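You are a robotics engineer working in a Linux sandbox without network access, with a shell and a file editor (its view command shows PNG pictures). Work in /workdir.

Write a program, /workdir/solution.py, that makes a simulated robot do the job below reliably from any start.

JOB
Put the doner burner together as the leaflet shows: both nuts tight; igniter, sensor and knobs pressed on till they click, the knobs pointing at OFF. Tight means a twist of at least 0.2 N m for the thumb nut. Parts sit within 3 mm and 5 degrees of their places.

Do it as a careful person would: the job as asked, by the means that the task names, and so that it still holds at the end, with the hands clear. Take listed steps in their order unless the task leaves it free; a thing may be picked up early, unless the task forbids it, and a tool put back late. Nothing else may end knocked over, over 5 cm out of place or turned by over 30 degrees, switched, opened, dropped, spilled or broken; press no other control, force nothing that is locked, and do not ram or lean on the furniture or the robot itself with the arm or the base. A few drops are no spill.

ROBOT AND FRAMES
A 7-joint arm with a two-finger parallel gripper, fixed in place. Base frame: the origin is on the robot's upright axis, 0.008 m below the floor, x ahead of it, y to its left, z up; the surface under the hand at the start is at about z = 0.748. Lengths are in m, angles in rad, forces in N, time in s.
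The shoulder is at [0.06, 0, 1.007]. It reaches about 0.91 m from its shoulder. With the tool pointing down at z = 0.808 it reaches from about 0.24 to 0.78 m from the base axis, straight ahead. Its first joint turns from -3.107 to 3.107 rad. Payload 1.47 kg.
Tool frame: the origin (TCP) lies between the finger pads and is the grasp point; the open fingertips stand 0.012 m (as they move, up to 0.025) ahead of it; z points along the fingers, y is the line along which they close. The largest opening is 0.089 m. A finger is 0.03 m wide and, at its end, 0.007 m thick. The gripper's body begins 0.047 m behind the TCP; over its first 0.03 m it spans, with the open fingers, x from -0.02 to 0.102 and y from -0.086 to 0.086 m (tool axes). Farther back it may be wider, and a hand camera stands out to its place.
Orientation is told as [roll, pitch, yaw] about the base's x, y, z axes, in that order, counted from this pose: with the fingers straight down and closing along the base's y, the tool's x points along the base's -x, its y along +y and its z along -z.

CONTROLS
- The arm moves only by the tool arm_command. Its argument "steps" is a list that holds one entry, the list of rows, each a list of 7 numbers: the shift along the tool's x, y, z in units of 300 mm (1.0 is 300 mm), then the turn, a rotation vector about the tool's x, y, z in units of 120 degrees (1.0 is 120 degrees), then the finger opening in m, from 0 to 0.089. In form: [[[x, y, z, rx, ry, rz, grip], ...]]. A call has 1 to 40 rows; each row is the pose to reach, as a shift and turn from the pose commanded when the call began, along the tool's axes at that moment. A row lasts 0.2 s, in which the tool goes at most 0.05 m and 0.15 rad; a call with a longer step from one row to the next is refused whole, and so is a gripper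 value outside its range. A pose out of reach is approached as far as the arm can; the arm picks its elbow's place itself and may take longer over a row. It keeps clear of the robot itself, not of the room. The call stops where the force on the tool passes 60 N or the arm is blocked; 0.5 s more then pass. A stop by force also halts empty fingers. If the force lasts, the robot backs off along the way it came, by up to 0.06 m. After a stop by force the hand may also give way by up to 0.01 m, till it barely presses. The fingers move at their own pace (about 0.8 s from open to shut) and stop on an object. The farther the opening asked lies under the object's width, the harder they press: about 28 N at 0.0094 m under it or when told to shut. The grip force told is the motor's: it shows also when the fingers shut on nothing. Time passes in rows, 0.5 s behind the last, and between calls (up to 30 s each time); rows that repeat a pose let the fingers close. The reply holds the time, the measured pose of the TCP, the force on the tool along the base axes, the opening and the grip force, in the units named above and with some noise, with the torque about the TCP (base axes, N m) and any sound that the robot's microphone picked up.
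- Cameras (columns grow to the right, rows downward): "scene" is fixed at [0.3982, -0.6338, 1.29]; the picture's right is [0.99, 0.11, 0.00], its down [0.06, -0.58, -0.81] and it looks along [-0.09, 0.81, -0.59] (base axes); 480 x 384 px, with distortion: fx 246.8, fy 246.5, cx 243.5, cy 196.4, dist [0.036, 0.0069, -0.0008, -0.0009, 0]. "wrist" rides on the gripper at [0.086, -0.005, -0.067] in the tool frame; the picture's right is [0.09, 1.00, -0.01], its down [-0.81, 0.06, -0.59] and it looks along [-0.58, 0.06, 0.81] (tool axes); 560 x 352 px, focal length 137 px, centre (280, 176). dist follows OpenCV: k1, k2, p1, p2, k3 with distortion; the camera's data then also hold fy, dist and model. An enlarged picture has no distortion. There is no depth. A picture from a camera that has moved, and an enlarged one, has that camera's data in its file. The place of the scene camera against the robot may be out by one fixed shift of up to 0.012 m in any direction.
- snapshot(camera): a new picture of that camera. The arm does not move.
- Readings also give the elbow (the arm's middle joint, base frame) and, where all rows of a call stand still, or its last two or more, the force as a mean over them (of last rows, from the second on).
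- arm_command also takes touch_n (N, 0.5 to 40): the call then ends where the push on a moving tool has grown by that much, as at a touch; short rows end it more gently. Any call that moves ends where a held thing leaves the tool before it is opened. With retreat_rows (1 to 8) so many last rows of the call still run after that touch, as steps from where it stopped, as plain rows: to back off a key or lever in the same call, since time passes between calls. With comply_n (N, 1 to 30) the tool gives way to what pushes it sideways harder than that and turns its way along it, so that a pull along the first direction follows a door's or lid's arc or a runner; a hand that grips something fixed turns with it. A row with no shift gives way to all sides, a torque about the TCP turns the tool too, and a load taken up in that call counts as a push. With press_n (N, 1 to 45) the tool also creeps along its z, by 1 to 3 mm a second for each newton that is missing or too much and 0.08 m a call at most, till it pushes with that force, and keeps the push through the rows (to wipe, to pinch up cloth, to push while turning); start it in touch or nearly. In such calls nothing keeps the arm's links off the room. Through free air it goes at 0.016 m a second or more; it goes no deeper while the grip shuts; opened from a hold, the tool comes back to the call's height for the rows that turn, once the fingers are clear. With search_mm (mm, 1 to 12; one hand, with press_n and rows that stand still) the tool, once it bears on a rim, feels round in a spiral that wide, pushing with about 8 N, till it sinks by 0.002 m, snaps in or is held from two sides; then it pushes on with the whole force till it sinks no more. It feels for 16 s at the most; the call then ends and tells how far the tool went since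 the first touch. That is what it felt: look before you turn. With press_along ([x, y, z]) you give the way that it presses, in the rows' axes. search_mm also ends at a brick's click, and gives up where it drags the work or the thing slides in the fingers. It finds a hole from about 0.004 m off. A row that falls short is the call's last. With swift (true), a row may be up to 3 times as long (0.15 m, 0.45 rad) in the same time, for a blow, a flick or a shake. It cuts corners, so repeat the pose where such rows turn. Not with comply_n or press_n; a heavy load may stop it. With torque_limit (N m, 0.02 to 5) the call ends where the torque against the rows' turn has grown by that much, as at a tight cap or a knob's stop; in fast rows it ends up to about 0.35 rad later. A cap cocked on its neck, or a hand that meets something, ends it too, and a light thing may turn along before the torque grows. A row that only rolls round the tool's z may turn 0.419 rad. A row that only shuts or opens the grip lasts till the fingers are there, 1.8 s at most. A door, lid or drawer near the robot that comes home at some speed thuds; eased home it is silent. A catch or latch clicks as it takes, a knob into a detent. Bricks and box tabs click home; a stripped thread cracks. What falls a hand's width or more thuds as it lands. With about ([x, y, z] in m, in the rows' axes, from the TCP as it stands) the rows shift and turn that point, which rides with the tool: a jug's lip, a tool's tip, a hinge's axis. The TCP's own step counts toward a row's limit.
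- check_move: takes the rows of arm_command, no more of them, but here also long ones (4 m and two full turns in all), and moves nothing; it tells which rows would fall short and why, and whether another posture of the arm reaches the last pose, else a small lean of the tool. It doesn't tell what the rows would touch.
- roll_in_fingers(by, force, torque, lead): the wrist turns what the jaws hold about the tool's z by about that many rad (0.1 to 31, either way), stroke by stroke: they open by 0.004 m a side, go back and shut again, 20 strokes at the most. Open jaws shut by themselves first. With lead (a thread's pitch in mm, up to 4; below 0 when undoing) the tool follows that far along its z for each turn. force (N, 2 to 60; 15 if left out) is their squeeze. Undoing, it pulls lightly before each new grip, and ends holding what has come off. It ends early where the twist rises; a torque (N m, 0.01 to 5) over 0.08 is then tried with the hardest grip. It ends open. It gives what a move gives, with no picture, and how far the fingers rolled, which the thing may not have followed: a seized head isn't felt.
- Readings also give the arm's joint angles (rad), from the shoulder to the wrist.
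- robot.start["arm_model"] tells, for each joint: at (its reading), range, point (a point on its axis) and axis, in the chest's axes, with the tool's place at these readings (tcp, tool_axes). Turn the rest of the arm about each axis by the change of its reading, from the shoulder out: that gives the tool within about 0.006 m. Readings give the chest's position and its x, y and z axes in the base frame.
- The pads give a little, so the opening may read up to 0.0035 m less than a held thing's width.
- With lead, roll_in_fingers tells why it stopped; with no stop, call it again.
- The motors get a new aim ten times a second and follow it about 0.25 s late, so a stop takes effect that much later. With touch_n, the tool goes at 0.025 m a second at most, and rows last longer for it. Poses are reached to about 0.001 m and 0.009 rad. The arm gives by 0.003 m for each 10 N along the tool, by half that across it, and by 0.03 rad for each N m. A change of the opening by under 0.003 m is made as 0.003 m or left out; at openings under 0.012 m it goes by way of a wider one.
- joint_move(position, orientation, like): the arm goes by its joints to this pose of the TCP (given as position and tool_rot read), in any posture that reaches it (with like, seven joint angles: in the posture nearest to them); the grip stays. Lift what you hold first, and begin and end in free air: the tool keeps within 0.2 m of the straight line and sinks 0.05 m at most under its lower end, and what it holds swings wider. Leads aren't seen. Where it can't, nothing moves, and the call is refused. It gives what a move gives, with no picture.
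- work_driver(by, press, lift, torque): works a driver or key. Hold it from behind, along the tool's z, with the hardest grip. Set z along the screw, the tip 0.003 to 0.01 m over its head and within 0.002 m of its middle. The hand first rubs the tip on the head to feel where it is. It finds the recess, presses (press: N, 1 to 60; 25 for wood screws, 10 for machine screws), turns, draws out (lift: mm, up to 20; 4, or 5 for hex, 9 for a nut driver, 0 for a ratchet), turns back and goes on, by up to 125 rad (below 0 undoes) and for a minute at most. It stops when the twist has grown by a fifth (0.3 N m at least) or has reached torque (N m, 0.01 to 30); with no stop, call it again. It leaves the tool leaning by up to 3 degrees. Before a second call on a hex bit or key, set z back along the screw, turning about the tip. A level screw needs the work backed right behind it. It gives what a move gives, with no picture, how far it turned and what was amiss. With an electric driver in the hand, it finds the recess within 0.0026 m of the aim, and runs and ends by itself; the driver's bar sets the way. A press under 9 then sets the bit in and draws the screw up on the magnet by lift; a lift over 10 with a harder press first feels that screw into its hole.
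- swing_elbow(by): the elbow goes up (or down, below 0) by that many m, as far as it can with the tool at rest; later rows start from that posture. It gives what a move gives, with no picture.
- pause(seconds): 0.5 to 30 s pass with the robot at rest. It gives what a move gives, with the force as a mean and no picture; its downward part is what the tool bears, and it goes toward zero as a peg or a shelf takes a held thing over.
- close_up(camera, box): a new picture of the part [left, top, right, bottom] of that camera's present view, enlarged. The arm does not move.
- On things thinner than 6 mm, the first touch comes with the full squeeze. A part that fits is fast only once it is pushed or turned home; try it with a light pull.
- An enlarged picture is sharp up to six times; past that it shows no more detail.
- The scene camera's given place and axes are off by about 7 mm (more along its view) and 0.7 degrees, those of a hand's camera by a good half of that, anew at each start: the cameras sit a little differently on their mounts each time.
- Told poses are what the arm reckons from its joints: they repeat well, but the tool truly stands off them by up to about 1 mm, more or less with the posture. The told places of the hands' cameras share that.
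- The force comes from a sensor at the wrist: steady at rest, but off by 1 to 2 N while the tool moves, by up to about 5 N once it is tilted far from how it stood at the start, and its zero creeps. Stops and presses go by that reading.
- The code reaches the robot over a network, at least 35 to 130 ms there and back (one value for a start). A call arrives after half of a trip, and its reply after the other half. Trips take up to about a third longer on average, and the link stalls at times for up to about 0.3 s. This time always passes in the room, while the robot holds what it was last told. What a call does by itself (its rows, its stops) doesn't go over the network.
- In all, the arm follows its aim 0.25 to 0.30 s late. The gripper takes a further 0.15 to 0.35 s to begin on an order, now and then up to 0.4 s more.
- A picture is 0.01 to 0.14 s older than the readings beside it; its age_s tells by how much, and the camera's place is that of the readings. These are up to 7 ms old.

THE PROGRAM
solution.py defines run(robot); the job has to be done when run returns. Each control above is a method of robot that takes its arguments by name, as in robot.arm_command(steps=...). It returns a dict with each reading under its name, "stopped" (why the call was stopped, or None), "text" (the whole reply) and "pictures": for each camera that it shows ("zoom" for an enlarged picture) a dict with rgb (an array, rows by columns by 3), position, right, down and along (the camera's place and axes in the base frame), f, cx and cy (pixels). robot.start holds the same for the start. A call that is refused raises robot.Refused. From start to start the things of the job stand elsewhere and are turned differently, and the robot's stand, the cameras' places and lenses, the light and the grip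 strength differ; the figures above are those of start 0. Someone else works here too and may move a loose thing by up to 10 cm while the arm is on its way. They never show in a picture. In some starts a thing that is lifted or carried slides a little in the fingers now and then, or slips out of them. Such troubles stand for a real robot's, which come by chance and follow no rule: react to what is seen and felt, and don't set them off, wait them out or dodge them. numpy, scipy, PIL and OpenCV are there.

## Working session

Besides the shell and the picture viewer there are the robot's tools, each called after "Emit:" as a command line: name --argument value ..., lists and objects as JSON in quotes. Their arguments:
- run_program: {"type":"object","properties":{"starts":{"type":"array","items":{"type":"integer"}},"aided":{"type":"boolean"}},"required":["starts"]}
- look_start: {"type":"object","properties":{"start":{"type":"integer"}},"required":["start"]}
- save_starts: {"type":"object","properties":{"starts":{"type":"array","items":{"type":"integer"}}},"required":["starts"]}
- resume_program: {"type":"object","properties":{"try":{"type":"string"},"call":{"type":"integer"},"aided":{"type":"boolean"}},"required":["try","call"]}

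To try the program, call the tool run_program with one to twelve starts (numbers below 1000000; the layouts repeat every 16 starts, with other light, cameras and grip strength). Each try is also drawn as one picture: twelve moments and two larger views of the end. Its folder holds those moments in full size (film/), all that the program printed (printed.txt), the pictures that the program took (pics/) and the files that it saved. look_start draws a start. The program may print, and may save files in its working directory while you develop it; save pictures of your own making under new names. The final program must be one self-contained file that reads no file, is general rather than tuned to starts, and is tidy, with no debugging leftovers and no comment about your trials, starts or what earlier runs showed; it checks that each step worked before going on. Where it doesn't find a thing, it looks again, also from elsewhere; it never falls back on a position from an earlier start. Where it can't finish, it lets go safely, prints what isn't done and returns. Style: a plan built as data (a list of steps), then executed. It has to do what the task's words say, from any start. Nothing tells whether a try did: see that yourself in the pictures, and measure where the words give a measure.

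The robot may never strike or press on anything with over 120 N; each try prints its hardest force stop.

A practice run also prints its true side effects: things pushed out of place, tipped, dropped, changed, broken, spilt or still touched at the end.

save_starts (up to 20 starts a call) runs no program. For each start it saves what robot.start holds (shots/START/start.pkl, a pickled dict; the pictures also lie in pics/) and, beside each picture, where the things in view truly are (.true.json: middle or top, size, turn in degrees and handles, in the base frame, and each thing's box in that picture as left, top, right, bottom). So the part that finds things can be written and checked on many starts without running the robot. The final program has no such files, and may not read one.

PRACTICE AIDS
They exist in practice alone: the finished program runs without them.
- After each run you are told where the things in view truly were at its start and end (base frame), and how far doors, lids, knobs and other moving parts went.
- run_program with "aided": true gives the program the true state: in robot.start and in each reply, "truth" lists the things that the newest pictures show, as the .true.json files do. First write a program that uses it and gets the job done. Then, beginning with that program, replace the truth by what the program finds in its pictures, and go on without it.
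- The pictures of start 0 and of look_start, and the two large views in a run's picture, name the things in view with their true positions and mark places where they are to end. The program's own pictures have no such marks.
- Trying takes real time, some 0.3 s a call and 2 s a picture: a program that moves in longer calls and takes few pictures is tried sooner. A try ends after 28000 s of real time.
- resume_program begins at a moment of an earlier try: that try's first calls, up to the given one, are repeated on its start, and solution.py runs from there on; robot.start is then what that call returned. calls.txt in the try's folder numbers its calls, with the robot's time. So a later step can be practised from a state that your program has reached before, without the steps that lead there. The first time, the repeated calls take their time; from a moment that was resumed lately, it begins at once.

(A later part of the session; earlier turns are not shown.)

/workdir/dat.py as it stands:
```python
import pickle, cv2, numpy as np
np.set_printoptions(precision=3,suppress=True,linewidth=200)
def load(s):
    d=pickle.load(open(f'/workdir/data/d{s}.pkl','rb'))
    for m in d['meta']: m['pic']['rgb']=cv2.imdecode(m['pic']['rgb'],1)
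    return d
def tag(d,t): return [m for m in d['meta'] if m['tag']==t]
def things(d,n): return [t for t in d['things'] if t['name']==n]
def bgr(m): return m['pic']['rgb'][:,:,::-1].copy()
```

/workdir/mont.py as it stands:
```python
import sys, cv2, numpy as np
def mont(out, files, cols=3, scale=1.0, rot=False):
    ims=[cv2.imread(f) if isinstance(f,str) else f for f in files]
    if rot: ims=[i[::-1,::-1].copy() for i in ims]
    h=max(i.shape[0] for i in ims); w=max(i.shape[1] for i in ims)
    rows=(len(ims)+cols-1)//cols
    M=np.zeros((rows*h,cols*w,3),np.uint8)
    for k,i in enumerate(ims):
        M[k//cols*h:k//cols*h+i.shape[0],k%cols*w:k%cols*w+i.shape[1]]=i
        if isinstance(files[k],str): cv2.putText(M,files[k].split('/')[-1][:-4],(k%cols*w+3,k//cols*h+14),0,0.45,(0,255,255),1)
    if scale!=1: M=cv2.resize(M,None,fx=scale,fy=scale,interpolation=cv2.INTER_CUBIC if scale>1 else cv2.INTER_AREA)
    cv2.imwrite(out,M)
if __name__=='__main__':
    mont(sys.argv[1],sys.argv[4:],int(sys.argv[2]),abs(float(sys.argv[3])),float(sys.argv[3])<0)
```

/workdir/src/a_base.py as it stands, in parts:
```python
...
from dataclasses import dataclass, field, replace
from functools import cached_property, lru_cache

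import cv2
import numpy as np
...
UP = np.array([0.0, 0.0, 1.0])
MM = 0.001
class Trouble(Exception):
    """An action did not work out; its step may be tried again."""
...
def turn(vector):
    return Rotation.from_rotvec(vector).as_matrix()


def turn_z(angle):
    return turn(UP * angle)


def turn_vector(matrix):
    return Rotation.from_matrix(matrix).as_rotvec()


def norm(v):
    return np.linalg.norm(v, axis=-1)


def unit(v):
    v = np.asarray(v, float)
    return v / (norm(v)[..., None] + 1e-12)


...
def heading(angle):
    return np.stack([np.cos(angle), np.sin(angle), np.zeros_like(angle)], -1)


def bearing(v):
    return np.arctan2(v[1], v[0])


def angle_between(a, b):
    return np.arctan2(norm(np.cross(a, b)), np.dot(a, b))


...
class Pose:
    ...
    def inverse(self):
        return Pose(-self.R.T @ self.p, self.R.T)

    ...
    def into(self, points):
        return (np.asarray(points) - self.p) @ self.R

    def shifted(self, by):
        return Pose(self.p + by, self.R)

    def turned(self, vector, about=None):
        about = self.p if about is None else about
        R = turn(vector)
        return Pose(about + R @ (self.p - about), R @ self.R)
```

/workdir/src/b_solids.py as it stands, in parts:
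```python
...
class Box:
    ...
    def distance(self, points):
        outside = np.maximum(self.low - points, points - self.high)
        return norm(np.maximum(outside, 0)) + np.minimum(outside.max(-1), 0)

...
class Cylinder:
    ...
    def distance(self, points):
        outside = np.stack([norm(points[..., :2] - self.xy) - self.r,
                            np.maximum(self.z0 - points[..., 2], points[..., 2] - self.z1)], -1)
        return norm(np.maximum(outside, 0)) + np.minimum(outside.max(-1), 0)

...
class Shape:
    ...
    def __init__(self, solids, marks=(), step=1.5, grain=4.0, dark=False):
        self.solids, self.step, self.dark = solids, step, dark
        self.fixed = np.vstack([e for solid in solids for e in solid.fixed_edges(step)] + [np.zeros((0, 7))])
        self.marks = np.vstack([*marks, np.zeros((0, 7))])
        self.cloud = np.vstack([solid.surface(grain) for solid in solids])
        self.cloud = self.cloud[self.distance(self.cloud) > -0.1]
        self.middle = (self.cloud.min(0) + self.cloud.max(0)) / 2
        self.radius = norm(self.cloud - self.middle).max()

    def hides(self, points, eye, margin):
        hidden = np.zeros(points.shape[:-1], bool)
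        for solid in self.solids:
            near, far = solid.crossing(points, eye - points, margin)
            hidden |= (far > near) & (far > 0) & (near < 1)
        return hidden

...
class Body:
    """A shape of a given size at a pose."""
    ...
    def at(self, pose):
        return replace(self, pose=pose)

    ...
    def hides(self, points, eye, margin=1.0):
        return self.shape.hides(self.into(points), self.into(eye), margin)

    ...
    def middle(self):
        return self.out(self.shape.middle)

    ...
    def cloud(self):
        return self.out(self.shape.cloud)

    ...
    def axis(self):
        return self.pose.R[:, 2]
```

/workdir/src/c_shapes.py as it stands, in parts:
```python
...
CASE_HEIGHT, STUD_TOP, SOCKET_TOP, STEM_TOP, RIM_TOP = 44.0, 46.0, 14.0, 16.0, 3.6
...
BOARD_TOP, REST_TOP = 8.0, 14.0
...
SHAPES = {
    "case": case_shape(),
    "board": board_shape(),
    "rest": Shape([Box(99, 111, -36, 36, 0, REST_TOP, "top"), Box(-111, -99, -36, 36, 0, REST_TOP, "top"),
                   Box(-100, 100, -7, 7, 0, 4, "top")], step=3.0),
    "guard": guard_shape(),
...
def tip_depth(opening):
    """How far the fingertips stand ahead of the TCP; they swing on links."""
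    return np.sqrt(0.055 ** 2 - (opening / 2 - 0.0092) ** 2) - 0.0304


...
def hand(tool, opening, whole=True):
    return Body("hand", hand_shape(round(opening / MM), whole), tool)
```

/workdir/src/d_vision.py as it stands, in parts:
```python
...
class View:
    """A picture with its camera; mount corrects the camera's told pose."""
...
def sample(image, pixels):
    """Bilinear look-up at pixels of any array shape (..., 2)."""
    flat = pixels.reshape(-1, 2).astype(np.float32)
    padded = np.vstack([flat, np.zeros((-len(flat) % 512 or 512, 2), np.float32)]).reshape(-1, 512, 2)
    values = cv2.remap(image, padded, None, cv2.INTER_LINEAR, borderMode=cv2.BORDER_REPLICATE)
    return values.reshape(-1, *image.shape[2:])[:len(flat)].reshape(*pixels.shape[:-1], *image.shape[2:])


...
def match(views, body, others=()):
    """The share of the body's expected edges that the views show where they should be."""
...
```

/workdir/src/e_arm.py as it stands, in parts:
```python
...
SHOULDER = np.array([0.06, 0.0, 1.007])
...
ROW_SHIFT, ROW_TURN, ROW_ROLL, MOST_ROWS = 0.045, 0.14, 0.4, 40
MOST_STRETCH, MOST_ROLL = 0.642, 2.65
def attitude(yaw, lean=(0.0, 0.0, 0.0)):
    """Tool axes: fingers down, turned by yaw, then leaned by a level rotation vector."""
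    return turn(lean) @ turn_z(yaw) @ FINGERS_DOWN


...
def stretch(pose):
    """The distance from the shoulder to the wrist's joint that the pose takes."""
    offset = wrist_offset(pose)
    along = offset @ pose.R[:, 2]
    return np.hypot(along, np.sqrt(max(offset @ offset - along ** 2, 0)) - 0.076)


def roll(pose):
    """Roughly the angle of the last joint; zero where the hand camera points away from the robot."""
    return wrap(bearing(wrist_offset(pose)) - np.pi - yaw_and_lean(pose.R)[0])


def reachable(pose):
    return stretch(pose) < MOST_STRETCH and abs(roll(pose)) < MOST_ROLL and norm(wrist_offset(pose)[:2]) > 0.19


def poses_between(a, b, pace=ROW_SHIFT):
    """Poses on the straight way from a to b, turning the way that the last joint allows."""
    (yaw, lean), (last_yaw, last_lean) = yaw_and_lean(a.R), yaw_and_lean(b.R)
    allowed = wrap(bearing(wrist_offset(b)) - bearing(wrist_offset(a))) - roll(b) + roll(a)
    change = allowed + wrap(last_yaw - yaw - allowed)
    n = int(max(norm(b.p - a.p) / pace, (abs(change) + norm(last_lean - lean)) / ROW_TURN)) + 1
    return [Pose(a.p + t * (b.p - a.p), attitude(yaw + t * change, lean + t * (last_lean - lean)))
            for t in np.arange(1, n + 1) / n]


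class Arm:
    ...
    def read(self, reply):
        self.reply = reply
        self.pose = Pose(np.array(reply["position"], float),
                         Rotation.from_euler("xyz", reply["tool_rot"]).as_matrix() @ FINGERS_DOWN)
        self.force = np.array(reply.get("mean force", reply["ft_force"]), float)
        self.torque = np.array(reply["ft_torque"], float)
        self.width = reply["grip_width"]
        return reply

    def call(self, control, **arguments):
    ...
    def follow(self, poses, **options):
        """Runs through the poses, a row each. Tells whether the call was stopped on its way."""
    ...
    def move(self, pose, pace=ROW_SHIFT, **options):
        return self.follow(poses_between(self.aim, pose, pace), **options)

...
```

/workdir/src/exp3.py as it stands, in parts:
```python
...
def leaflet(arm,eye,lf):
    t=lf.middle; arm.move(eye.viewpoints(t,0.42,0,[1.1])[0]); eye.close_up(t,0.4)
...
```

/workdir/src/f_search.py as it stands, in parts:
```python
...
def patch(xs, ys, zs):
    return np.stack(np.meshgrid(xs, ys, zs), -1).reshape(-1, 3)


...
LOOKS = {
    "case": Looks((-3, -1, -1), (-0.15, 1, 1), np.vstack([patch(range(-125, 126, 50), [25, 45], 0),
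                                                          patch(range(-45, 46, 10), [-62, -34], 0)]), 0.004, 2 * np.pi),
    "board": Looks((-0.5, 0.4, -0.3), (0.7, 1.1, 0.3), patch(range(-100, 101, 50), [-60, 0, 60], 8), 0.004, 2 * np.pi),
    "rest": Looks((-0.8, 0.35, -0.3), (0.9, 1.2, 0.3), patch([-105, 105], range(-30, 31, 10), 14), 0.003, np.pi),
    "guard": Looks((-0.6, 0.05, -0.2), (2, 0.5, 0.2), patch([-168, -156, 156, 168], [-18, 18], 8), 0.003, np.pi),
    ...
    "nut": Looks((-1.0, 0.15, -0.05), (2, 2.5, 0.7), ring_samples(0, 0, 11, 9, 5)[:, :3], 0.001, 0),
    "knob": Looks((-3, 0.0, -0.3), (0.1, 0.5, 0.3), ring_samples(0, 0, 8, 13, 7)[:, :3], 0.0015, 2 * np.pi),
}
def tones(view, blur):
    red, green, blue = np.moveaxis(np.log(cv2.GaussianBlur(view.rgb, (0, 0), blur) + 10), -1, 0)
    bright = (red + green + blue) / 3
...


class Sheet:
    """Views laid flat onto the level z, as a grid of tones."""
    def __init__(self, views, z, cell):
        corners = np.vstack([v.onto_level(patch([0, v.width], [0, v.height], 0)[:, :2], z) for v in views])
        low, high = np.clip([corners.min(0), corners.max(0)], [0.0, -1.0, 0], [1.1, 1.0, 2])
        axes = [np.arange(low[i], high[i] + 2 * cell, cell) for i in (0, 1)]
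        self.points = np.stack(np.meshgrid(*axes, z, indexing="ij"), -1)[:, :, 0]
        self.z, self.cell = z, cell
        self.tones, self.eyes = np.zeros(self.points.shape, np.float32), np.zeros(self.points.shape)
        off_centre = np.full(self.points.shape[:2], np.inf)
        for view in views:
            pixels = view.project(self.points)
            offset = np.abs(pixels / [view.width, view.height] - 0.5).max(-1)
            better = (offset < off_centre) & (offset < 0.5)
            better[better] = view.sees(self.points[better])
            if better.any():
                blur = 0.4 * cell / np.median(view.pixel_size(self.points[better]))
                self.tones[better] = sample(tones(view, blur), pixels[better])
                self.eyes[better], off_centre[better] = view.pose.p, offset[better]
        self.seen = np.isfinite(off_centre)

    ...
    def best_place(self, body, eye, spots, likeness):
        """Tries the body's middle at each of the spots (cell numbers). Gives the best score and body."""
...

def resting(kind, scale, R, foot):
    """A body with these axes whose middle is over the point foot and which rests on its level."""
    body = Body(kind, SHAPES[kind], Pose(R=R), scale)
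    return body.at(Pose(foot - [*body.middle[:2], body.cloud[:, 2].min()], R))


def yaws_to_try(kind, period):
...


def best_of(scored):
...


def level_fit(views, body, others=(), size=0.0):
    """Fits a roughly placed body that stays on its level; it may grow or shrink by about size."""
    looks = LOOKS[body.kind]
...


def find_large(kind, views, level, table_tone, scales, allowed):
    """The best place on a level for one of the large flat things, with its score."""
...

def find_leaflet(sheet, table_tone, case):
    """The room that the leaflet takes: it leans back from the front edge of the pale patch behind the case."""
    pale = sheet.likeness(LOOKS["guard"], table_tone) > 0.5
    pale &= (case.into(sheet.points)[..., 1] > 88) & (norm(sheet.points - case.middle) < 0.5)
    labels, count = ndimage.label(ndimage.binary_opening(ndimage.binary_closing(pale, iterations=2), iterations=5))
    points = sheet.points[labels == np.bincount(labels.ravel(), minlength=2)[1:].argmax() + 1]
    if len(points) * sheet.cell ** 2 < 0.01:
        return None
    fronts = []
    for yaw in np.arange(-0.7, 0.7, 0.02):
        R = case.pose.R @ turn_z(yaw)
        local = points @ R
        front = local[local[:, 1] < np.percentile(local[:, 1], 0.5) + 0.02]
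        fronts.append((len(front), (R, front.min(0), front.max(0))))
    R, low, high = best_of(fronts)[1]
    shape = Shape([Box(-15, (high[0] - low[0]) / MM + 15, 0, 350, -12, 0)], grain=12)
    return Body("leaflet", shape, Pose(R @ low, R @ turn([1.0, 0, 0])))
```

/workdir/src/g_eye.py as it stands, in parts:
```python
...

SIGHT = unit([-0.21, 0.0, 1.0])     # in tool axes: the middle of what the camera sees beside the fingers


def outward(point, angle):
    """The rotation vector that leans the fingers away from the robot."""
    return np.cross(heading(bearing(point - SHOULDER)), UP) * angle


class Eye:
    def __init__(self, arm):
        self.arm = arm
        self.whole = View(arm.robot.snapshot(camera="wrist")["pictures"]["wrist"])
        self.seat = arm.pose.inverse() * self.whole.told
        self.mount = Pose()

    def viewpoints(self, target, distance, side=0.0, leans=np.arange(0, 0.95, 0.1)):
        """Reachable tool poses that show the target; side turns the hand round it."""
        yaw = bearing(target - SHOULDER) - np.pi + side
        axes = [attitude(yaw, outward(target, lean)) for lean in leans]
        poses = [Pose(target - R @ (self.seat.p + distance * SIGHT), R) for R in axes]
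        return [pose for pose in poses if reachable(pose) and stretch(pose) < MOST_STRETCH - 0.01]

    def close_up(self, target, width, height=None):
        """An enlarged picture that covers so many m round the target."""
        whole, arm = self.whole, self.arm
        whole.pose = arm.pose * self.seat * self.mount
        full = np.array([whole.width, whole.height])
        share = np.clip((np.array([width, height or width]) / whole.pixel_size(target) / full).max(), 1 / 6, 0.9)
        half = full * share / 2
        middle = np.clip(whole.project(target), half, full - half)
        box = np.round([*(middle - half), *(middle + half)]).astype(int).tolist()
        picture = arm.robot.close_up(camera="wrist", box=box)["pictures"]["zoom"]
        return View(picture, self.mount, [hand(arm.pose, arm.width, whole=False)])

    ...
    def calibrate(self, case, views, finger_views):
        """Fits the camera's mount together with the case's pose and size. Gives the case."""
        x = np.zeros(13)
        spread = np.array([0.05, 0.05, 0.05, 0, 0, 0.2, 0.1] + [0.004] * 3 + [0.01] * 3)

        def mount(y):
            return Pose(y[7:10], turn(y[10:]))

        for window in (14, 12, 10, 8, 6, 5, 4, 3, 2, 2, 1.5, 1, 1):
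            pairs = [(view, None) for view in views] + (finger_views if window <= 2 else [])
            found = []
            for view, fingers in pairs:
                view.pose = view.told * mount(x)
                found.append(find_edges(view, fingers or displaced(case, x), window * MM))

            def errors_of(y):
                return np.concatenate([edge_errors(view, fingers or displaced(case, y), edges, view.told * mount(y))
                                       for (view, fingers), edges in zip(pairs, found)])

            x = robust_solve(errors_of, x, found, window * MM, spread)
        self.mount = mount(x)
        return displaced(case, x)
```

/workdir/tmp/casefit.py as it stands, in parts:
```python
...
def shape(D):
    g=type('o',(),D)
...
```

Emit:
run_program --starts '[17,21]' --aided true

```text
start 17: the program ran to its end; ended at 80 s after 53 calls; force stops 0; side effects: none; picture: runs/013_start17/film.png
truly, at the start (base frame, m): burner case middle [0.653, 0.353, 0.779], turned -88.0 degrees; burner tile middle [0.37, 0.539, 0.743], turned 109.0 degrees; burner tile middle [0.25, 0.558, 0.743], turned -46.0 degrees; burner tile middle [0.461, 0.592, 0.743], turned -130.0 degrees; burner tile middle [0.284, 0.317, 0.743], turned 132.0 degrees; burner guard middle [0.498, 0.238, 0.755], turned -85.0 degrees; spacer middle [0.449, 0.097, 0.747], turned 6.0 degrees; spacer middle [0.428, 0.137, 0.747], turned -36.0 degrees; thumb nut middle [0.495, -0.123, 0.743], turned 59.0 degrees; gas knob middle [0.581, -0.068, 0.757], turned -107.0 degrees; spark igniter middle [0.678, -0.118, 0.768], turned -22.0 degrees; thumb nut middle [0.751, 0.019, 0.743], turned -85.0 degrees; gas knob middle [0.737, -0.086, 0.75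], turned -21.0 degrees; flame sensor middle [0.658, -0.076, 0.768], turned -64.0 degrees; parts board middle [0.614, -0.089, 0.747], turned -59.0 degrees
truly, at the end (base frame, m): burner case middle [0.653, 0.353, 0.779], turned -88.0 degrees; burner tile middle [0.37, 0.539, 0.743], turned 109.0 degrees; burner tile middle [0.25, 0.558, 0.743], turned -46.0 degrees; burner tile middle [0.461, 0.592, 0.743], turned -130.0 degrees; burner tile middle [0.284, 0.317, 0.743], turned 132.0 degrees; burner guard middle [0.498, 0.238, 0.755], turned -85.0 degrees; spacer middle [0.449, 0.097, 0.747], turned 6.0 degrees; spacer middle [0.428, 0.137, 0.747], turned -36.0 degrees; thumb nut middle [0.495, -0.123, 0.743], turned 59.0 degrees; gas knob middle [0.581, -0.068, 0.757], turned -107.0 degrees; spark igniter middle [0.678, -0.118, 0.768], turned -22.0 degrees; thumb nut middle [0.751, 0.019, 0.743], turned -85.0 degrees; gas knob middle [0.737, -0.086, 0.75], turned -21.0 degrees; flame sensor middle [0.658, -0.076, 0.768], turned -64.0 degrees; guard rest middle [0.511, 0.247, 0.744], turned -78.0 degrees; burner leaflet middle [0.92, 0.239, 0.88], turned -73.0 degrees

start 21: the program ran to its end; ended at 75 s after 53 calls; force stops 0; side effects: none; picture: runs/013_start21/film.png
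truly, at the start (base frame, m): burner case middle [0.63, -0.271, 0.786], turned -106.0 degrees; burner tile middle [0.742, 0.105, 0.748], turned 71.0 degrees; burner tile middle [0.41, -0.015, 0.748], turned -47.0 degrees; burner tile middle [0.708, 0.006, 0.748], turned -10.0 degrees; burner tile middle [0.511, -0.026, 0.748], turned -50.0 degrees; burner guard middle [0.453, -0.285, 0.759], turned 54.0 degrees; spacer middle [0.492, -0.518, 0.76], turned 146.0 degrees; spacer middle [0.426, -0.727, 0.753], turned -8.0 degrees; thumb nut middle [0.612, -0.51, 0.749], turned 66.0 degrees; gas knob middle [0.279, -0.405, 0.756], turned -144.0 degrees; spark igniter middle [0.472, -0.615, 0.774], turned 153.0 degrees; thumb nut middle [0.431, -0.489, 0.757], turned -10.0 degrees; gas knob middle [0.304, -0.657, 0.756], turned 108.0 degrees; flame sensor middle [0.482, -0.665, 0.774], turned -102.0 degrees; guard rest middle [0.443, -0.277, 0.749], turned -106.0 degrees; parts board middle [0.455, -0.591, 0.753], turned -108.0 degrees
truly, at the end (base frame, m): burner case middle [0.63, -0.271, 0.786], turned -106.0 degrees; burner tile middle [0.742, 0.105, 0.748], turned 71.0 degrees; burner tile middle [0.41, -0.015, 0.748], turned -47.0 degrees; burner tile middle [0.708, 0.006, 0.748], turned -10.0 degrees; burner tile middle [0.511, -0.026, 0.748], turned -50.0 degrees; burner guard middle [0.453, -0.285, 0.759], turned 54.0 degrees; spacer middle [0.492, -0.518, 0.76], turned 146.0 degrees; spacer middle [0.426, -0.727, 0.753], turned -8.0 degrees; thumb nut middle [0.612, -0.51, 0.749], turned 66.0 degrees; gas knob middle [0.279, -0.405, 0.756], turned -144.0 degrees; spark igniter middle [0.472, -0.615, 0.774], turned 153.0 degrees; thumb nut middle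 [0.431, -0.489, 0.757], turned -10.0 degrees; gas knob middle [0.304, -0.657, 0.756], turned 108.0 degrees; flame sensor middle [0.482, -0.665, 0.774], turned -102.0 degrees; guard rest middle [0.443, -0.277, 0.749], turned -106.0 degrees; burner leaflet middle [0.879, -0.374, 0.868], turned -117.0 degrees
```

```bash
cd /workdir && cat >> lib.py <<'EOF'

def rundir(s): return sorted(glob.glob(f'/workdir/runs/*_start{s}'))[-1] if isinstance(s,int) else '/workdir/runs/'+s
def views_of(s,mount=None):
    out=[]
    with open(rundir(s)+'/views.pkl','rb') as f:
        while True:
            try: d=pickle.load(f)
            except EOFError: return out
            R=d['R']; v=View(dict(rgb=cv2.imdecode(d['png'],1),f=d['f'],cx=d['c'][0],cy=d['c'][1],position=d['p'],right=R[:,0],down=R[:,1],along=R[:,2]),mount or Pose(*d['mount']),[hand(Pose(*d['tool']),d['w'],False)])
            v.n,v.by,v.t,v.truth,v.tool,v.w=d['n'],d['by'],d['t'],d['truth'],Pose(*d['tool']),d['w']; out.append(v)
NAMES={'burner tile':'tile','spacer':'spacer','thumb nut':'nut','gas knob':'knob','spark igniter':'igniter','flame sensor':'sensor','parts board':'board','burner guard':'guard','guard rest':'rest','burner case':'case','burner leaflet':'leaflet'}
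def truths(V): return list({(t['name'],*t['centre']):t for v in V for t in v.truth or []}.values())
def mosaic(V,z,cell=0.002,bodies=()):
    global tones
    old=tones; tones=lambda v,b:cv2.GaussianBlur(v.rgb,(0,0),b); S=Sheet(V,z,cell); tones=old
    im=S.tones[:,:,::-1].astype('u1').copy()
    for b in bodies:
        if b is None: continue
        ij=np.round((b.cloud-S.points[0,0])[:,1::-1]/cell).astype('i4'); cv2.polylines(im,[cv2.convexHull(ij)],True,(0,255,0))
    return im[::-1,::-1].copy()
def img(v): return v.rgb[:,:,::-1].astype('u1')
EOF
grep -h "^case" runs/013_*/log.txt; cut -c1-90 runs/013_start21/log.txt | head -8; python3 - <<'EOF'
from lib import *
o=[];l=[]
for s in (17,21):
    c=pickle.load(open(rundir(s)+'/case.pkl','rb')); V=views_of(s,Pose(c[3],c[4])); case=Body('case',SHAPES['case'],Pose(c[0],c[1]),c[2]); z=case.out([0,0,-44])[2]
    lf=find_leaflet(Sheet(V[:14],z,0.004),c[5],case)
    o+=[mosaic(V[:14],z,0.0025,[case,lf]),cv2.resize(img(V[-1])[::-1,::-1],None,fx=1.15,fy=1.15)]
mont('tmp/m.png',o,2)
EOF
```

```text
case 0.57497334 [0.6534 0.3511 0.7782] 0.9405554426402293 0.7663149701627944 [-0.0035  0.001   0.0051] [np.float64(0.4), np.float64(0.82), np.float64(0.83), np.float64(0.88), np.float64(0.64), np.float64(0.75), np.float64(0.77)]
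case 0.6842483 [ 0.6306 -0.2717  0.7856] 0.9686546982915475 0.7446172761192958 [0.0008 0.0016 0.0067] [np.float64(0.85), np.float64(0.87), np.float64(0.89), np.float64(0.77), np.float64(0.65), np.float64(0.69), np.float64(0.79)]
  t0.0 __init__ [ 0.2826 -0.3954  1.0466] y-0.00 l0.00 q3 -0.02 q7 2.08 F [0. 0. 0.] T [0.
  t3.2  [0.4195 0.2004 1.0799] y-2.64 l0.00 q3 -0.01 q7 0.01 F [ 0.2 -0.1  0. ] T [0.04 0.
  t5.3 survey [0.1669 0.3101 1.0694] y-1.89 l0.00 q3 0.30 q7 -0.17 F [ 0.1 -0.3 -0.1] T [0
  t8.0 survey [0.362  0.1304 1.0696] y-2.72 l0.01 q3 -0.04 q7 0.01 F [0.1 0.2 0.1] T [-0.0
  t10.6 survey [ 0.3596 -0.136   1.07  ] y2.72 l0.01 q3 -0.38 q7 0.20 F [0.1 0.3 0. ] T [-
  t12.5 survey [ 0.1602 -0.3122  1.0707] y1.89 l0.00 q3 -0.65 q7 0.41 F [0.1 0.1 0.2] T [0
  t14.2 survey [ 0.2561 -0.5127  1.0717] y1.94 l0.01 q3 -1.08 q7 -0.25 F [-0.2 -0.2  0.3] 
  t17.3 survey [ 0.5109 -0.3142  1.0704] y2.54 l0.00 q3 -0.88 q7 -0.18 F [0.  0.1 0.1] T [
```

View /workdir/tmp/m.png

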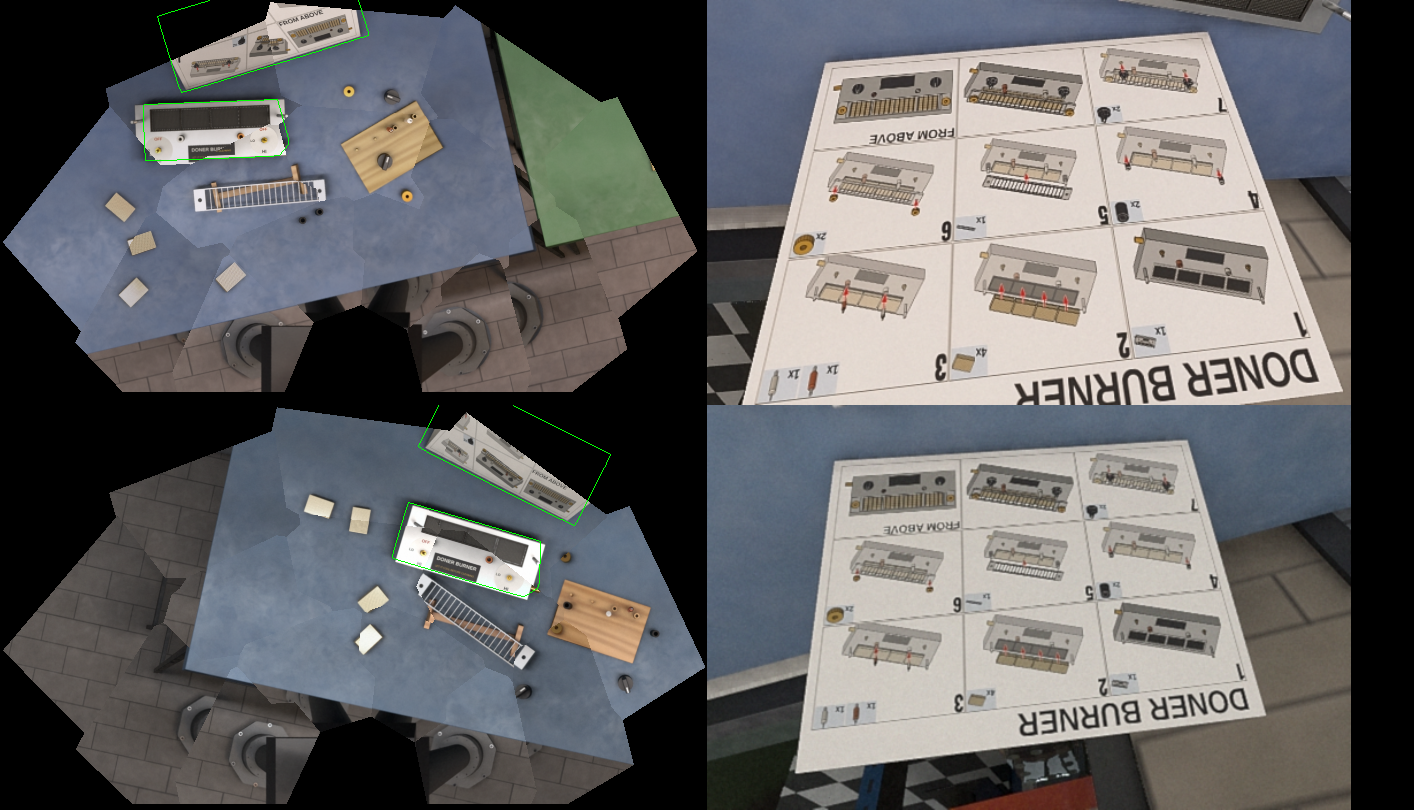

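```bash
cd /workdir && for s in 17 21; do grep -o "q3 [-0-9.]* q7 [-0-9.]*" runs/013_start$s/log.txt | awk '{printf "%s/%s ", $2,$4}'; echo; grep -h "stopped\|reach" runs/013_start$s/log.txt; done
```

```text
1.06/2.26 -0.01/0.01 0.30/-0.16 -0.03/0.03 -0.35/0.23 -0.62/0.44 -1.09/-0.21 -0.89/-0.15 -0.57/-0.08 -0.35/-0.04 -0.01/0.00 -0.14/-0.02 -0.30/-0.08 -0.51/-0.13 -0.69/-0.20 -0.85/-0.25 -0.22/-0.05 -0.35/1.17 -0.58/2.24 -0.16/-0.07 0.02/-1.26 0.24/-2.37 -0.18/-0.06 -1.67/0.98 
-0.02/2.08 -0.01/0.01 0.30/-0.17 -0.04/0.01 -0.38/0.20 -0.65/0.41 -1.08/-0.25 -0.88/-0.18 -0.65/-0.13 -0.32/-0.06 -0.07/-0.01 -0.12/-0.04 -0.34/-0.10 -0.53/-0.15 -0.68/-0.21 -0.83/-0.25 -0.64/-0.18 -0.83/0.97 -0.95/2.14 -0.79/-0.23 -0.52/-1.44 -0.25/-2.52 -0.73/-0.27 -0.26/0.05 
```

```bash
cd /workdir && sed -i 's/\[0.004\] \* 3 + \[0.01\] \* 3/[0.004, 0.004, 0.008, 0.01, 0.01, 0.01]/' src/g_eye.py && cat > src/h_scene.py <<'EOF'


# ---------------------------------------------------------------- what is known of the table

UPRIGHT = [np.eye(3)]
ON_ITS_SIDE, UPSIDE_DOWN = turn([np.pi / 2, 0, 0]), turn([np.pi, 0, 0])
STANCES = {"tile": UPRIGHT, "guard": UPRIGHT, "spacer": UPRIGHT + [ON_ITS_SIDE],
           "igniter": UPRIGHT + [ON_ITS_SIDE], "sensor": UPRIGHT + [ON_ITS_SIDE],
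           "nut": UPRIGHT + [UPSIDE_DOWN, ON_ITS_SIDE],
           "knob": UPRIGHT + [turn([0, angle, 0]) for angle in (-2.26, 2.26, np.pi)]}


class Scene:
    def __init__(self, views, table_tone, case):
        self.table_tone, self.case, self.scale = table_tone, case, case.scale
        self.table_z = case.out([0, 0, -CASE_HEIGHT])[2]
        self.sheet = Sheet(views, self.table_z, 0.004)
        self.inland = self.table_map()
        self.leaflet = find_leaflet(self.sheet, table_tone, case)
        self.board = self.large("board", views, 0, [self.scale])
        self.rest = self.large("rest", views, 0, [0.94, 0.98, 1.02, 1.06])
        self.loose, self.fitted = [], []

    def table_map(self):
        """How far each cell of the sheet lies inside the table's edge."""
        plain = (norm((self.sheet.tones - self.table_tone)[..., 1:]) < 0.07) & self.sheet.seen
        table = largest_patch(ndimage.binary_opening(plain, iterations=2)).astype(np.uint8)
        cv2.fillConvexPoly(table, cv2.convexHull(cv2.findNonZero(table)), 1)
        return ndimage.distance_transform_edt(table) * self.sheet.cell

    def on_table(self, points, margin=0.005):
        cells = (points - self.sheet.points[0, 0])[..., 1::-1] / self.sheet.cell
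        inside = sample(self.inland, cells) > margin
        if self.leaflet:
            inside &= ~self.leaflet.hides(points - 0.05 * UP, 100 * UP, -3.0)
        return inside

    def large(self, kind, views, height, scales):
        def allowed(points):
            return self.on_table(points, 0.02) & (self.case.distance(points) > 0.02)

        score, body = find_large(kind, views, self.table_z + height, self.table_tone, scales, allowed)
        return level_fit(views, body, size=0.03 * (kind != "guard")) if score > 0.15 else None

    def things(self, without=None):
        everything = [self.case, self.leaflet, self.board, self.rest, *self.loose, *self.fitted]
        return [body for body in everything if body is not None and body is not without]

    def levels(self, point, within):
        """The heights of the flat tops within that distance of the point."""
        round_it = point * [1, 1, 0] + UP * self.table_z + within * heading(np.arange(8) * np.pi / 4)
        heights = np.full(8, self.table_z)
        for body, top in ((self.board, BOARD_TOP), (self.case, 0)):
            if body:
                heights[body.hides(round_it, 100 * UP, 0)] = body.out([0, 0, top])[2]
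        return set(heights)

    def guesses(self, view, kind, stances, allowed):
        """Likely places of a kind of part in one picture, the best first."""
        looks = LOOKS[kind]
        sheet = Sheet([view], self.table_z + 0.012, looks.cell)
        likeness = sheet.likeness(looks, self.table_tone)
        spots = np.flatnonzero(ndimage.uniform_filter(likeness, int(SHAPES[kind].width * MM / looks.cell * 0.7)) > 0.55)
        points = sheet.points.reshape(-1, 3)
        spots = spots[allowed(points[spots])]
        groups = np.floor(points[spots, :2] / (30 * looks.cell)) @ [1, 1000]
        found = []
        for group in np.unique(groups):
            some = spots[groups == group]
            foot = points[some].mean(0)
            for level in self.levels(foot, 0.03):
                for R in stances:
                    yaws = yaws_to_try(kind, looks.period if abs(R[2, 2]) > 0.9 else 2 * np.pi)
                    bodies = [resting(kind, self.scale, turn_z(yaw) @ R, np.append(foot[:2], level)) for yaw in yaws]
                    score, body = best_of(sheet.best_place(body, view.pose.p, some, likeness) for body in bodies)
                    if score > 0.2 and level in self.levels(body.middle, 0.012):
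                        found.append((score, body))
        return sorted(found, key=lambda pair: -pair[0])
EOF
python3 - <<'EOF'
t=open('/workdir/src/b_solids.py').read()
t=t.replace('''        self.radius = norm(self.cloud - self.middle).max()
''','''        self.radius = norm(self.cloud - self.middle).max()
        self.width = np.ptp(self.cloud[:, 1])
''')
open('/workdir/src/b_solids.py','w').write(t)
t=open('/workdir/src/f_search.py').read()
t=t.replace('''    labels, count = ndimage.label(ndimage.binary_opening(ndimage.binary_closing(pale, iterations=2), iterations=5))
    points = sheet.points[labels == np.bincount(labels.ravel(), minlength=2)[1:].argmax() + 1]
''','''    points = sheet.points[largest_patch(ndimage.binary_opening(ndimage.binary_closing(pale, iterations=2), iterations=3))]
''')
t=t.replace('''def find_leaflet(''','''def largest_patch(mask):
    labels, _ = ndimage.label(mask)
    return labels == np.bincount(labels.ravel(), minlength=2)[1:].argmax() + 1


def find_leaflet(''')
t=t.replace("self.tones, self.eyes = np.zeros(self.points.shape, np.float32), np.zeros(self.points.shape)","self.tones = np.zeros(self.points.shape, np.float32)")
t=t.replace("self.eyes[better], off_centre[better] = view.pose.p, offset[better]","off_centre[better] = offset[better]")
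open('/workdir/src/f_search.py','w').write(t)
EOF
cat > tmp/t2.py <<'EOF'
import sys; sys.path.insert(0,'/workdir')
from lib import *
for s in map(int,sys.argv[1:]):
    c=pickle.load(open(rundir(s)+'/case.pkl','rb')); V=views_of(s,Pose(c[3],c[4])); case=Body('case',SHAPES['case'],Pose(c[0],c[1]),c[2]); T=truths(V[:14]); V=V[:14]
    t0=time.time(); S=Scene(V,c[5],case); g=S.large('guard',V,0.014,[S.scale])
    def err(b): return min([norm(b.middle[:2]-t['centre'][:2])*1000 for t in T if NAMES.get(t['name'])==b.kind]+[999]) if b else -1
    print(s,'%.0fs'%(time.time()-t0),'case/board/rest/guard',[round(err(b),1).item() if b else None for b in (case,S.board,S.rest,g)],'z %.1f'%(1000*(S.table_z-[t for t in T if t['name']=='burner case'][0]['foot_top_z'][0])))
    for kind in ('tile','igniter','sensor','spacer','nut','knob'):
        t0=time.time(); G=sorted([(sc,b,v) for v in V for sc,b in S.guesses(v,kind,UPRIGHT,lambda p:S.on_table(p)&~case.hides(p,v.pose.p))],key=lambda g:-g[0]); K=[]
        for sc,b,v in G:
            if all(norm(b.middle-k[1].middle)>0.016+0.02*(kind=='tile') for k in K) and len(K)<{'tile':6,'igniter':3,'sensor':3}.get(kind,4): b=level_fit([v],b); K.append((sc,b,match([v],b)))
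        print('  %-8s%.0fs'%(kind,time.time()-t0),' '.join(('%.2f/%.2f(%.0f)'%(sc,m,err(b)) if err(b)<8 else '[%.2f/%.2f]'%(sc,m)) for sc,b,m in K))
EOF
python3 tmp/t2.py 17 21
```

```text
17 8s case/board/rest/guard [1.9, 0.9, 346.9, 0.8] z -0.8
  tile    3s 0.88/0.79(2) 0.85/0.88(1) 0.85/0.91(1) 0.79/0.71(2) [0.57/0.48] [0.55/0.48]
  igniter 4s [0.54/0.64] 0.54/0.68(1) [0.48/0.43]
  sensor  3s 0.63/0.73(1) [0.56/0.45] [0.50/0.57]
  spacer  3s 0.94/0.86(2) 0.92/0.90(1) [0.52/0.41] [0.45/0.35]
  nut     4s 0.94/0.87(0) 0.92/0.79(1) [0.43/0.26] [0.41/0.28]
  knob    35s 0.80/0.88(1) 0.71/0.54(0) [0.46/0.36] [0.44/0.37]
21 7s case/board/rest/guard [0.9, 0.3, 301.4, 0.5] z 0.4
  tile    3s 0.86/0.81(1) 0.85/0.84(0) 0.83/0.62(1) 0.69/0.72(1) [0.67/0.34] [0.61/0.47]
  igniter 4s 0.71/0.75(0) [0.53/0.60] [0.47/0.47]
  sensor  2s [0.71/0.65] 0.67/0.68(0) [0.54/0.55]
  spacer  3s 0.95/0.87(1) 0.93/0.89(0) [0.47/0.52] [0.44/0.55]
  nut     3s 0.92/0.81(1) 0.89/0.81(0) [0.47/0.31] [0.39/0.25]
  knob    34s 0.80/0.85(0) 0.73/0.78(1) [0.62/0.29] [0.56/0.26]
```

```bash
cd /workdir && python3 - <<'EOF'
t=open('/workdir/src/h_scene.py').read()
t=t[:t.index("class Scene:")]+'''class Scene:
    def __init__(self, views, table_tone, case):
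        self.table_tone, self.case, self.scale = table_tone, case, case.scale
        self.table_z = case.out([0, 0, -CASE_HEIGHT])[2]
        self.sheet = Sheet(views, self.table_z, 0.004)
        self.inland = self.table_map()
        self.leaflet = find_leaflet(self.sheet, table_tone, case)
        self.board = self.rest = None
        self.board = self.large("board", views, 0, [self.scale])
        self.rest = self.large("rest", views, 0, [0.94, 0.98, 1.02, 1.06])
        self.loose = []
        self.fitted = {}    # by step: the part's pose in the case's frame

    def table_map(self):
        """How far each cell of the sheet lies inside the table's edge."""
        plain = (norm((self.sheet.tones - self.table_tone)[..., 1:]) < 0.07) & self.sheet.seen
        table = largest_patch(ndimage.binary_opening(plain, iterations=2)).astype(np.uint8)
        cv2.fillConvexPoly(table, cv2.convexHull(cv2.findNonZero(table)), 1)
        return ndimage.distance_transform_edt(table) * self.sheet.cell

    def on_table(self, points, margin=0.005):
        cells = (points - self.sheet.points[0, 0])[..., 1::-1] / self.sheet.cell
        inside = sample(self.inland, cells) > margin
        return inside & ~covers(self.leaflet, points) if self.leaflet else inside

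    def part(self, kind, pose):
        return Body(kind, SHAPES[kind], pose, self.scale)

    def assembly(self, without=None):
        return [self.part(step.kind, self.case.pose * pose) for step, pose in self.fitted.items() if step is not without]

    def things(self, without=None):
        everything = [self.case, self.leaflet, self.board, self.rest, *self.loose, *self.assembly(without)]
        return [body for body in everything if body is not None and body is not without]

    def obstacles(self, without=None):
        points = np.vstack([body.cloud for body in self.things(without)])
        return Obstacles(points[points[:, 2] > self.table_z + 0.002], self.table_z)

    def levels(self, point, within):
        """The heights of the flat tops within that distance of the point."""
        round_it = point + within * heading(np.arange(8) * np.pi / 4)
        heights = np.full(8, self.table_z)
        for body, top in ((self.board, BOARD_TOP), (self.case, 0)):
            if body:
                heights[covers(body, round_it)] = body.out([0, 0, top])[2]
        return set(heights)

    def large(self, kind, views, height, scales):
        def allowed(points):
            taken = [body.distance(points) < 0.02 for body in (self.case, self.board) if body]
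            return self.on_table(points, 0.02) & ~np.any(taken, 0)

        score, body = find_large(kind, views, self.table_z + height, self.table_tone, scales, allowed)
        return level_fit(views, body, size=0.03 * (kind != "guard")) if score > 0.15 else None

    def guesses(self, view, kind, stances, near=None, within=np.inf):
        """Likely places of a kind of part in one picture, with their scores."""
        looks = LOOKS[kind]
        sheet = Sheet([view], self.table_z + 0.012 if near is None else near[2], looks.cell)
        likeness = sheet.likeness(looks, self.table_tone)
        spots = np.flatnonzero(ndimage.uniform_filter(likeness, int(0.7 * SHAPES[kind].width * MM / looks.cell)) > 0.55)
        points = sheet.points.reshape(-1, 3)
        if near is None:
            spots = spots[self.on_table(points[spots]) & ~self.case.hides(points[spots], view.pose.p)]
        else:
            spots = spots[norm(points[spots] - near) < within]
        groups = np.floor(points[spots, :2] / (30 * looks.cell)) @ [1, 1000]
        found = []
        for group in np.unique(groups):
            some = spots[groups == group]
            foot = points[some].mean(0)
            for level, R in product(self.levels(foot, 0.03), stances):
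                body = resting(kind, self.scale, R, np.append(foot[:2], level))
                score, body = sheet.best_turn(body, view.pose.p, some, likeness)
                if score > 0.25 and level in self.levels(body.middle, 0.012):
                    found.append((score, body))
        return found
'''
t=t.replace('''

class Scene:''','''

def covers(body, points):
    """Whether the body lies over or under the points."""
    return body.hides(points * [1, 1, 0], 1000 * UP, 0)


@dataclass
class Obstacles:
    points: np.ndarray
    table_z: float

    def room(self, body, most=0.02, below=0.0005):
        """The body's distance from whatever stands higher than so far below its lowest point."""
        lowest = body.cloud[:, 2].min()
        if lowest < self.table_z - 0.001:
            return -1.0
        points = self.points[self.points[:, 2] > lowest - below]
        local, margin = body.into(points), most / MM
        near = ((local > body.shape.cloud.min(0) - margin) & (local < body.shape.cloud.max(0) + margin)).all(1)
        return body.distance(points[near]).min(initial=most)


class Scene:''')
open('/workdir/src/h_scene.py','w').write(t)
t=open('/workdir/src/f_search.py').read()
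t=t.replace('''

def resting(''','''
    def best_turn(self, body, eye, spots, likeness):
        """Like best_place, but also turns the body: coarsely, and finely if that looks promising."""
        def best_among(yaws):
            return best_of(self.best_place(body.at(body.pose.turned(UP * yaw, body.middle)), eye, spots, likeness)
                           for yaw in yaws)

        yaws = yaws_to_try(body.kind, LOOKS[body.kind].period if abs(body.axis[2]) > 0.9 else 2 * np.pi)
        best = best_among(yaws[::3])
        return best_among(yaws) if best[0] > 0.4 and len(yaws) > 1 else best


def resting(''')
t=t.replace("7)[:, :3], 0.0015, 2 * np.pi)","7)[:, :3], 0.002, 2 * np.pi)")
open('/workdir/src/f_search.py','w').write(t)
t=open('/workdir/src/g_eye.py').read()
t=t.replace('''SIGHT = unit([-0.21, 0.0, 1.0])     # in tool axes: the middle of what the camera sees beside the fingers


def outward(point, angle):
    """The rotation vector that leans the fingers away from the robot."""
    return np.cross(heading(bearing(point - SHOULDER)), UP) * angle


''','''BESIDE_FINGERS, UNDER_FINGERS = 0.21, 0.48     # how far a line of sight slants from the tool's z


''')
a=t.index("    def viewpoints"); b=t.index("    def close_up")
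t=t[:a]+'''    def viewpoint(self, target, distance, side=0.0, slant=BESIDE_FINGERS, lean=0.0):
        """A tool pose that shows the target from that distance; side turns the hand round it."""
        R = attitude(bearing(target - SHOULDER) - np.pi + side, outward(target, lean))
        sight = np.array([-np.sin(slant), 0, np.cos(slant)])
        return leaned(Pose(target - R @ (self.seat.p + distance * sight), R), target, MOST_STRETCH - 0.01)

'''+t[b:]
open('/workdir/src/g_eye.py','w').write(t)
t=open('/workdir/src/e_arm.py').read()
t=t.replace('''def poses_between(''','''def outward(point, angle):
    """The rotation vector that leans the fingers away from the robot."""
    return np.cross(heading(bearing(point - SHOULDER)), UP) * angle


def leaned(pose, about=None, most_stretch=MOST_STRETCH):
    """The pose leaned outward about a point just as far as the arm needs to reach it."""
    step = outward(pose.p, 0.01)
    for _ in range(100):
        if stretch(pose) < most_stretch:
            break
        pose = pose.turned(step, about)
    return pose


def poses_between(''')
t=t.replace('''    return [Pose(a.p + t * (b.p - a.p), attitude(yaw + t * change, lean + t * (last_lean - lean)))
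            for t in np.arange(1, n + 1) / n]
''','''    poses = [Pose(a.p + t * (b.p - a.p), attitude(yaw + t * change, lean + t * (last_lean - lean)))
             for t in np.arange(1, n + 1) / n]
    return [leaned(pose, most_stretch=MOST_STRETCH + 0.003) for pose in poses]
''')
t=t.replace('''        self.width = reply["grip_width"]
''','''        self.width = reply["grip_width"]
        self.heard += "".join(line for line in reply["text"].splitlines() if line.startswith("heard"))
''')
t+='''
    def go(self, pose, pace=ROW_SHIFT):
        if self.move(pose, pace) and self.reply["stopped"]:
            raise Trouble(f"the arm was stopped ({self.reply['stopped']})")

    def settle(self, pose):
        """Goes to a pose in free air and takes out what is left of the error."""
        self.go(pose, 0.02)
        for _ in range(2):
            shift, twist = self.pose.p - pose.p, turn_vector(self.pose.R @ pose.R.T)
            if norm(shift) < 0.7 * MM and norm(twist) < 0.008:
                break
            self.aim = pose.shifted(0.8 * shift).turned(0.8 * twist)
            self.go(pose)

    def lower(self, pose, pace=0.003):
        """Goes slowly to the pose or till something bears the tool. Gives the height that is left."""
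        for _ in range(5):
            height = self.pose.p[2]
            if not self.move(pose, pace, touch_n=3.5) or height - self.pose.p[2] < MM:
                break
        return self.pose.p[2] - pose.p[2]

    def press(self, newtons, rows=10, **options):
        """Pushes straight down. The push stays on, unless the call was a search."""
        self.follow([self.aim] * rows, press_n=newtons, press_along=(-UP @ self.aim.R).tolist(), **options)
        self.aim = self.pose

    def ease(self):
        for _ in range(3):
            self.press(1, comply_n=1)
            if self.force[2] < 5:
                break
'''
open('/workdir/src/e_arm.py','w').write(t)
t=open('/workdir/src/a_base.py').read()
t=t.replace("lru_cache\n","lru_cache\nfrom itertools import product\n",1)
open('/workdir/src/a_base.py','w').write(t)
EOF
cat > src/i_grasps.py <<'EOF'


# ---------------------------------------------------------------- choosing grasps

@dataclass(frozen=True, eq=False)
class Hold:
    """A way to hold a part, in its own frame and in mm."""
    width: float
    turns: np.ndarray       # the turns about the part's axis that take its y to the line of closing
    points: np.ndarray      # what the pads should cover, before that turn
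    spare: float            # the fingers stay this high above the part's foot


def turns(count, first=0.0):
    return first + np.arange(count) * 2 * np.pi / count


PROBE_HOLD = Hold(12, turns(24), patch(0, 0, range(17, 36)), 17)
HOLDS = {   # the first hold of a kind is the one in which it is put in
    "tile": [Hold(45, turns(2), patch(range(-12, 13, 3), 0, range(6, 13)), 5.3),
             Hold(65, turns(2, np.pi / 2), patch(range(-12, 13, 3), 0, range(6, 13)), 3)],
    "igniter": [PROBE_HOLD],
    "sensor": [PROBE_HOLD],
    "spacer": [Hold(18, turns(24), patch(0, 0, range(7, 22)), 7)],
    "guard": [Hold(56, turns(2), patch(range(-12, 13, 3), 0, range(-2, 8)), -4)],
    "nut": [Hold(27.5, turns(24), patch(0, 0, range(5, 14)), 3.5)],
    "knob": [Hold(12, turns(2, np.pi / 2), patch(range(-12, 13, 3), 0, range(15, 27)), 13.5),
             Hold(38, turns(24), patch(0, 0, range(3, 11)), 2)],
}
PITCHES = np.radians([0, 4, -4, 8, -8, 13, -13, 18, -18, 24, -24, 30, -30, 37, -37, 45, -45, 55, -55, 65, -65])
LEAST_ROOM = 0.0012


@dataclass(frozen=True, eq=False)
class Grasp:
    tool: Pose
    width: float
    opening: float
    cost: float


def grasp_of(part, hold, about, pitch, floor, spare):
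    """The grasp that covers most of the hold with the fingers over the floor and over spare, if any."""
    closing = part.pose.R @ turn_z(about) @ [0, 1, 0]
    if abs(closing[2]) > 0.3:
        return None
    along = turn(closing * pitch) @ unit(closing * closing[2] - UP)
    R = np.column_stack([np.cross(closing, along), closing, along])
    width = hold.width * part.scale * MM
    points = part.out(hold.points @ turn_z(about).T)
    offsets = patch(np.arange(-14, 14.1, 1), 0, np.arange(-2, 16, 0.5)) * MM
    tips = points.mean(0) + offsets @ R.T
    corners = tips[:, None] + np.outer([-0.016, 0.016], R[:, 0])
    free = (corners[..., 2].min(1) - (width / 2 + 0.012) * abs(closing[2]) > floor + 0.002)
    free &= part.into(corners)[..., 2].min(1) >= spare
    local = (points - tips[:, None]) @ R
    covered = ((np.abs(local[..., 0]) < 0.013) & (local[..., 2] < -0.0005)).mean(1) * free
    best = (covered - 8 * np.abs(offsets[:, 0]) - 2 * offsets[:, 2]).argmax()
    if covered[best] < 0.2:
        return None
    return Grasp(Pose(tips[best] - along * tip_depth(width), R), width, width, 0.5 * (1 - covered[best]))


def strain(tool):
    """The cost of a pose for the arm: leaning, rolling and stretching."""
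    if not reachable(tool):
        return np.inf
    return angle_between(-UP, tool.R[:, 2]) + 0.02 * roll(tool) ** 2 + 4 * max(stretch(tool) - 0.63, 0)


def crowding(room):
    return np.inf if room < LEAST_ROOM else max(1 - room / 0.009, 0) ** 2


def cheapest(options, further_cost):
    """Options are (cost, thing); further_cost(thing) gives (more cost, result) and is slow."""
    best = (np.inf, None)
    for cost, thing in sorted(options, key=lambda option: option[0]):
        if cost >= best[0]:
            break
        more, result = further_cost(thing)
        if cost + more < best[0]:
            best = (cost + more, result)
    return best


def best_release(in_hand, width, targets, obstacles, most_tilt):
    """The cheapest tool pose that brings the held part to one of the targets: (cost, (tool, target))."""
    options = []
    for target in targets:
        wanted = target * in_hand.inverse()
        if stretch(wanted) < MOST_STRETCH + 0.3 * most_tilt:
            tool = leaned(wanted, target.p, MOST_STRETCH - 0.002)
            tilt = angle_between(tool.R[:, 2], wanted.R[:, 2])
            if tilt <= most_tilt:
                options.append((strain(tool) + 5 * tilt, (tool, target)))
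    return cheapest(options, lambda pair: (crowding(obstacles.room(hand(pair[0], width + 0.005))), pair))


def best_grasp(part, holds, obstacles, release_cost, keep_spare=True):
    """The cheapest grasp, counting what release_cost(part's pose in the hand, width) adds; or None."""
    floor = obstacles.table_z if part.kind == "guard" else part.cloud[:, 2].min()
    grasps = [grasp_of(part, hold, about, pitch, floor, hold.spare if keep_spare else -np.inf)
              for hold in holds for about in hold.turns for pitch in PITCHES]

    def further_cost(grasp):
        cost, play = min((crowding(obstacles.room(hand(grasp.tool, grasp.width + play))) + extra, play)
                         for play, extra in ((0.014, 0), (0.009, 0.1), (0.005, 0.4)))
        if np.isfinite(cost):
            in_hand = grasp.tool.inverse() * part.pose
            cost += release_cost(in_hand, grasp.width) - angle_between(-part.axis, grasp.tool.R[:, 2])
        return cost, replace(grasp, opening=grasp.width + play)

    options = [(g.cost + strain(g.tool) + angle_between(-part.axis, g.tool.R[:, 2]), g) for g in grasps if g]
    return cheapest(options, further_cost)[1]
EOF
```

```text
(no output)
```

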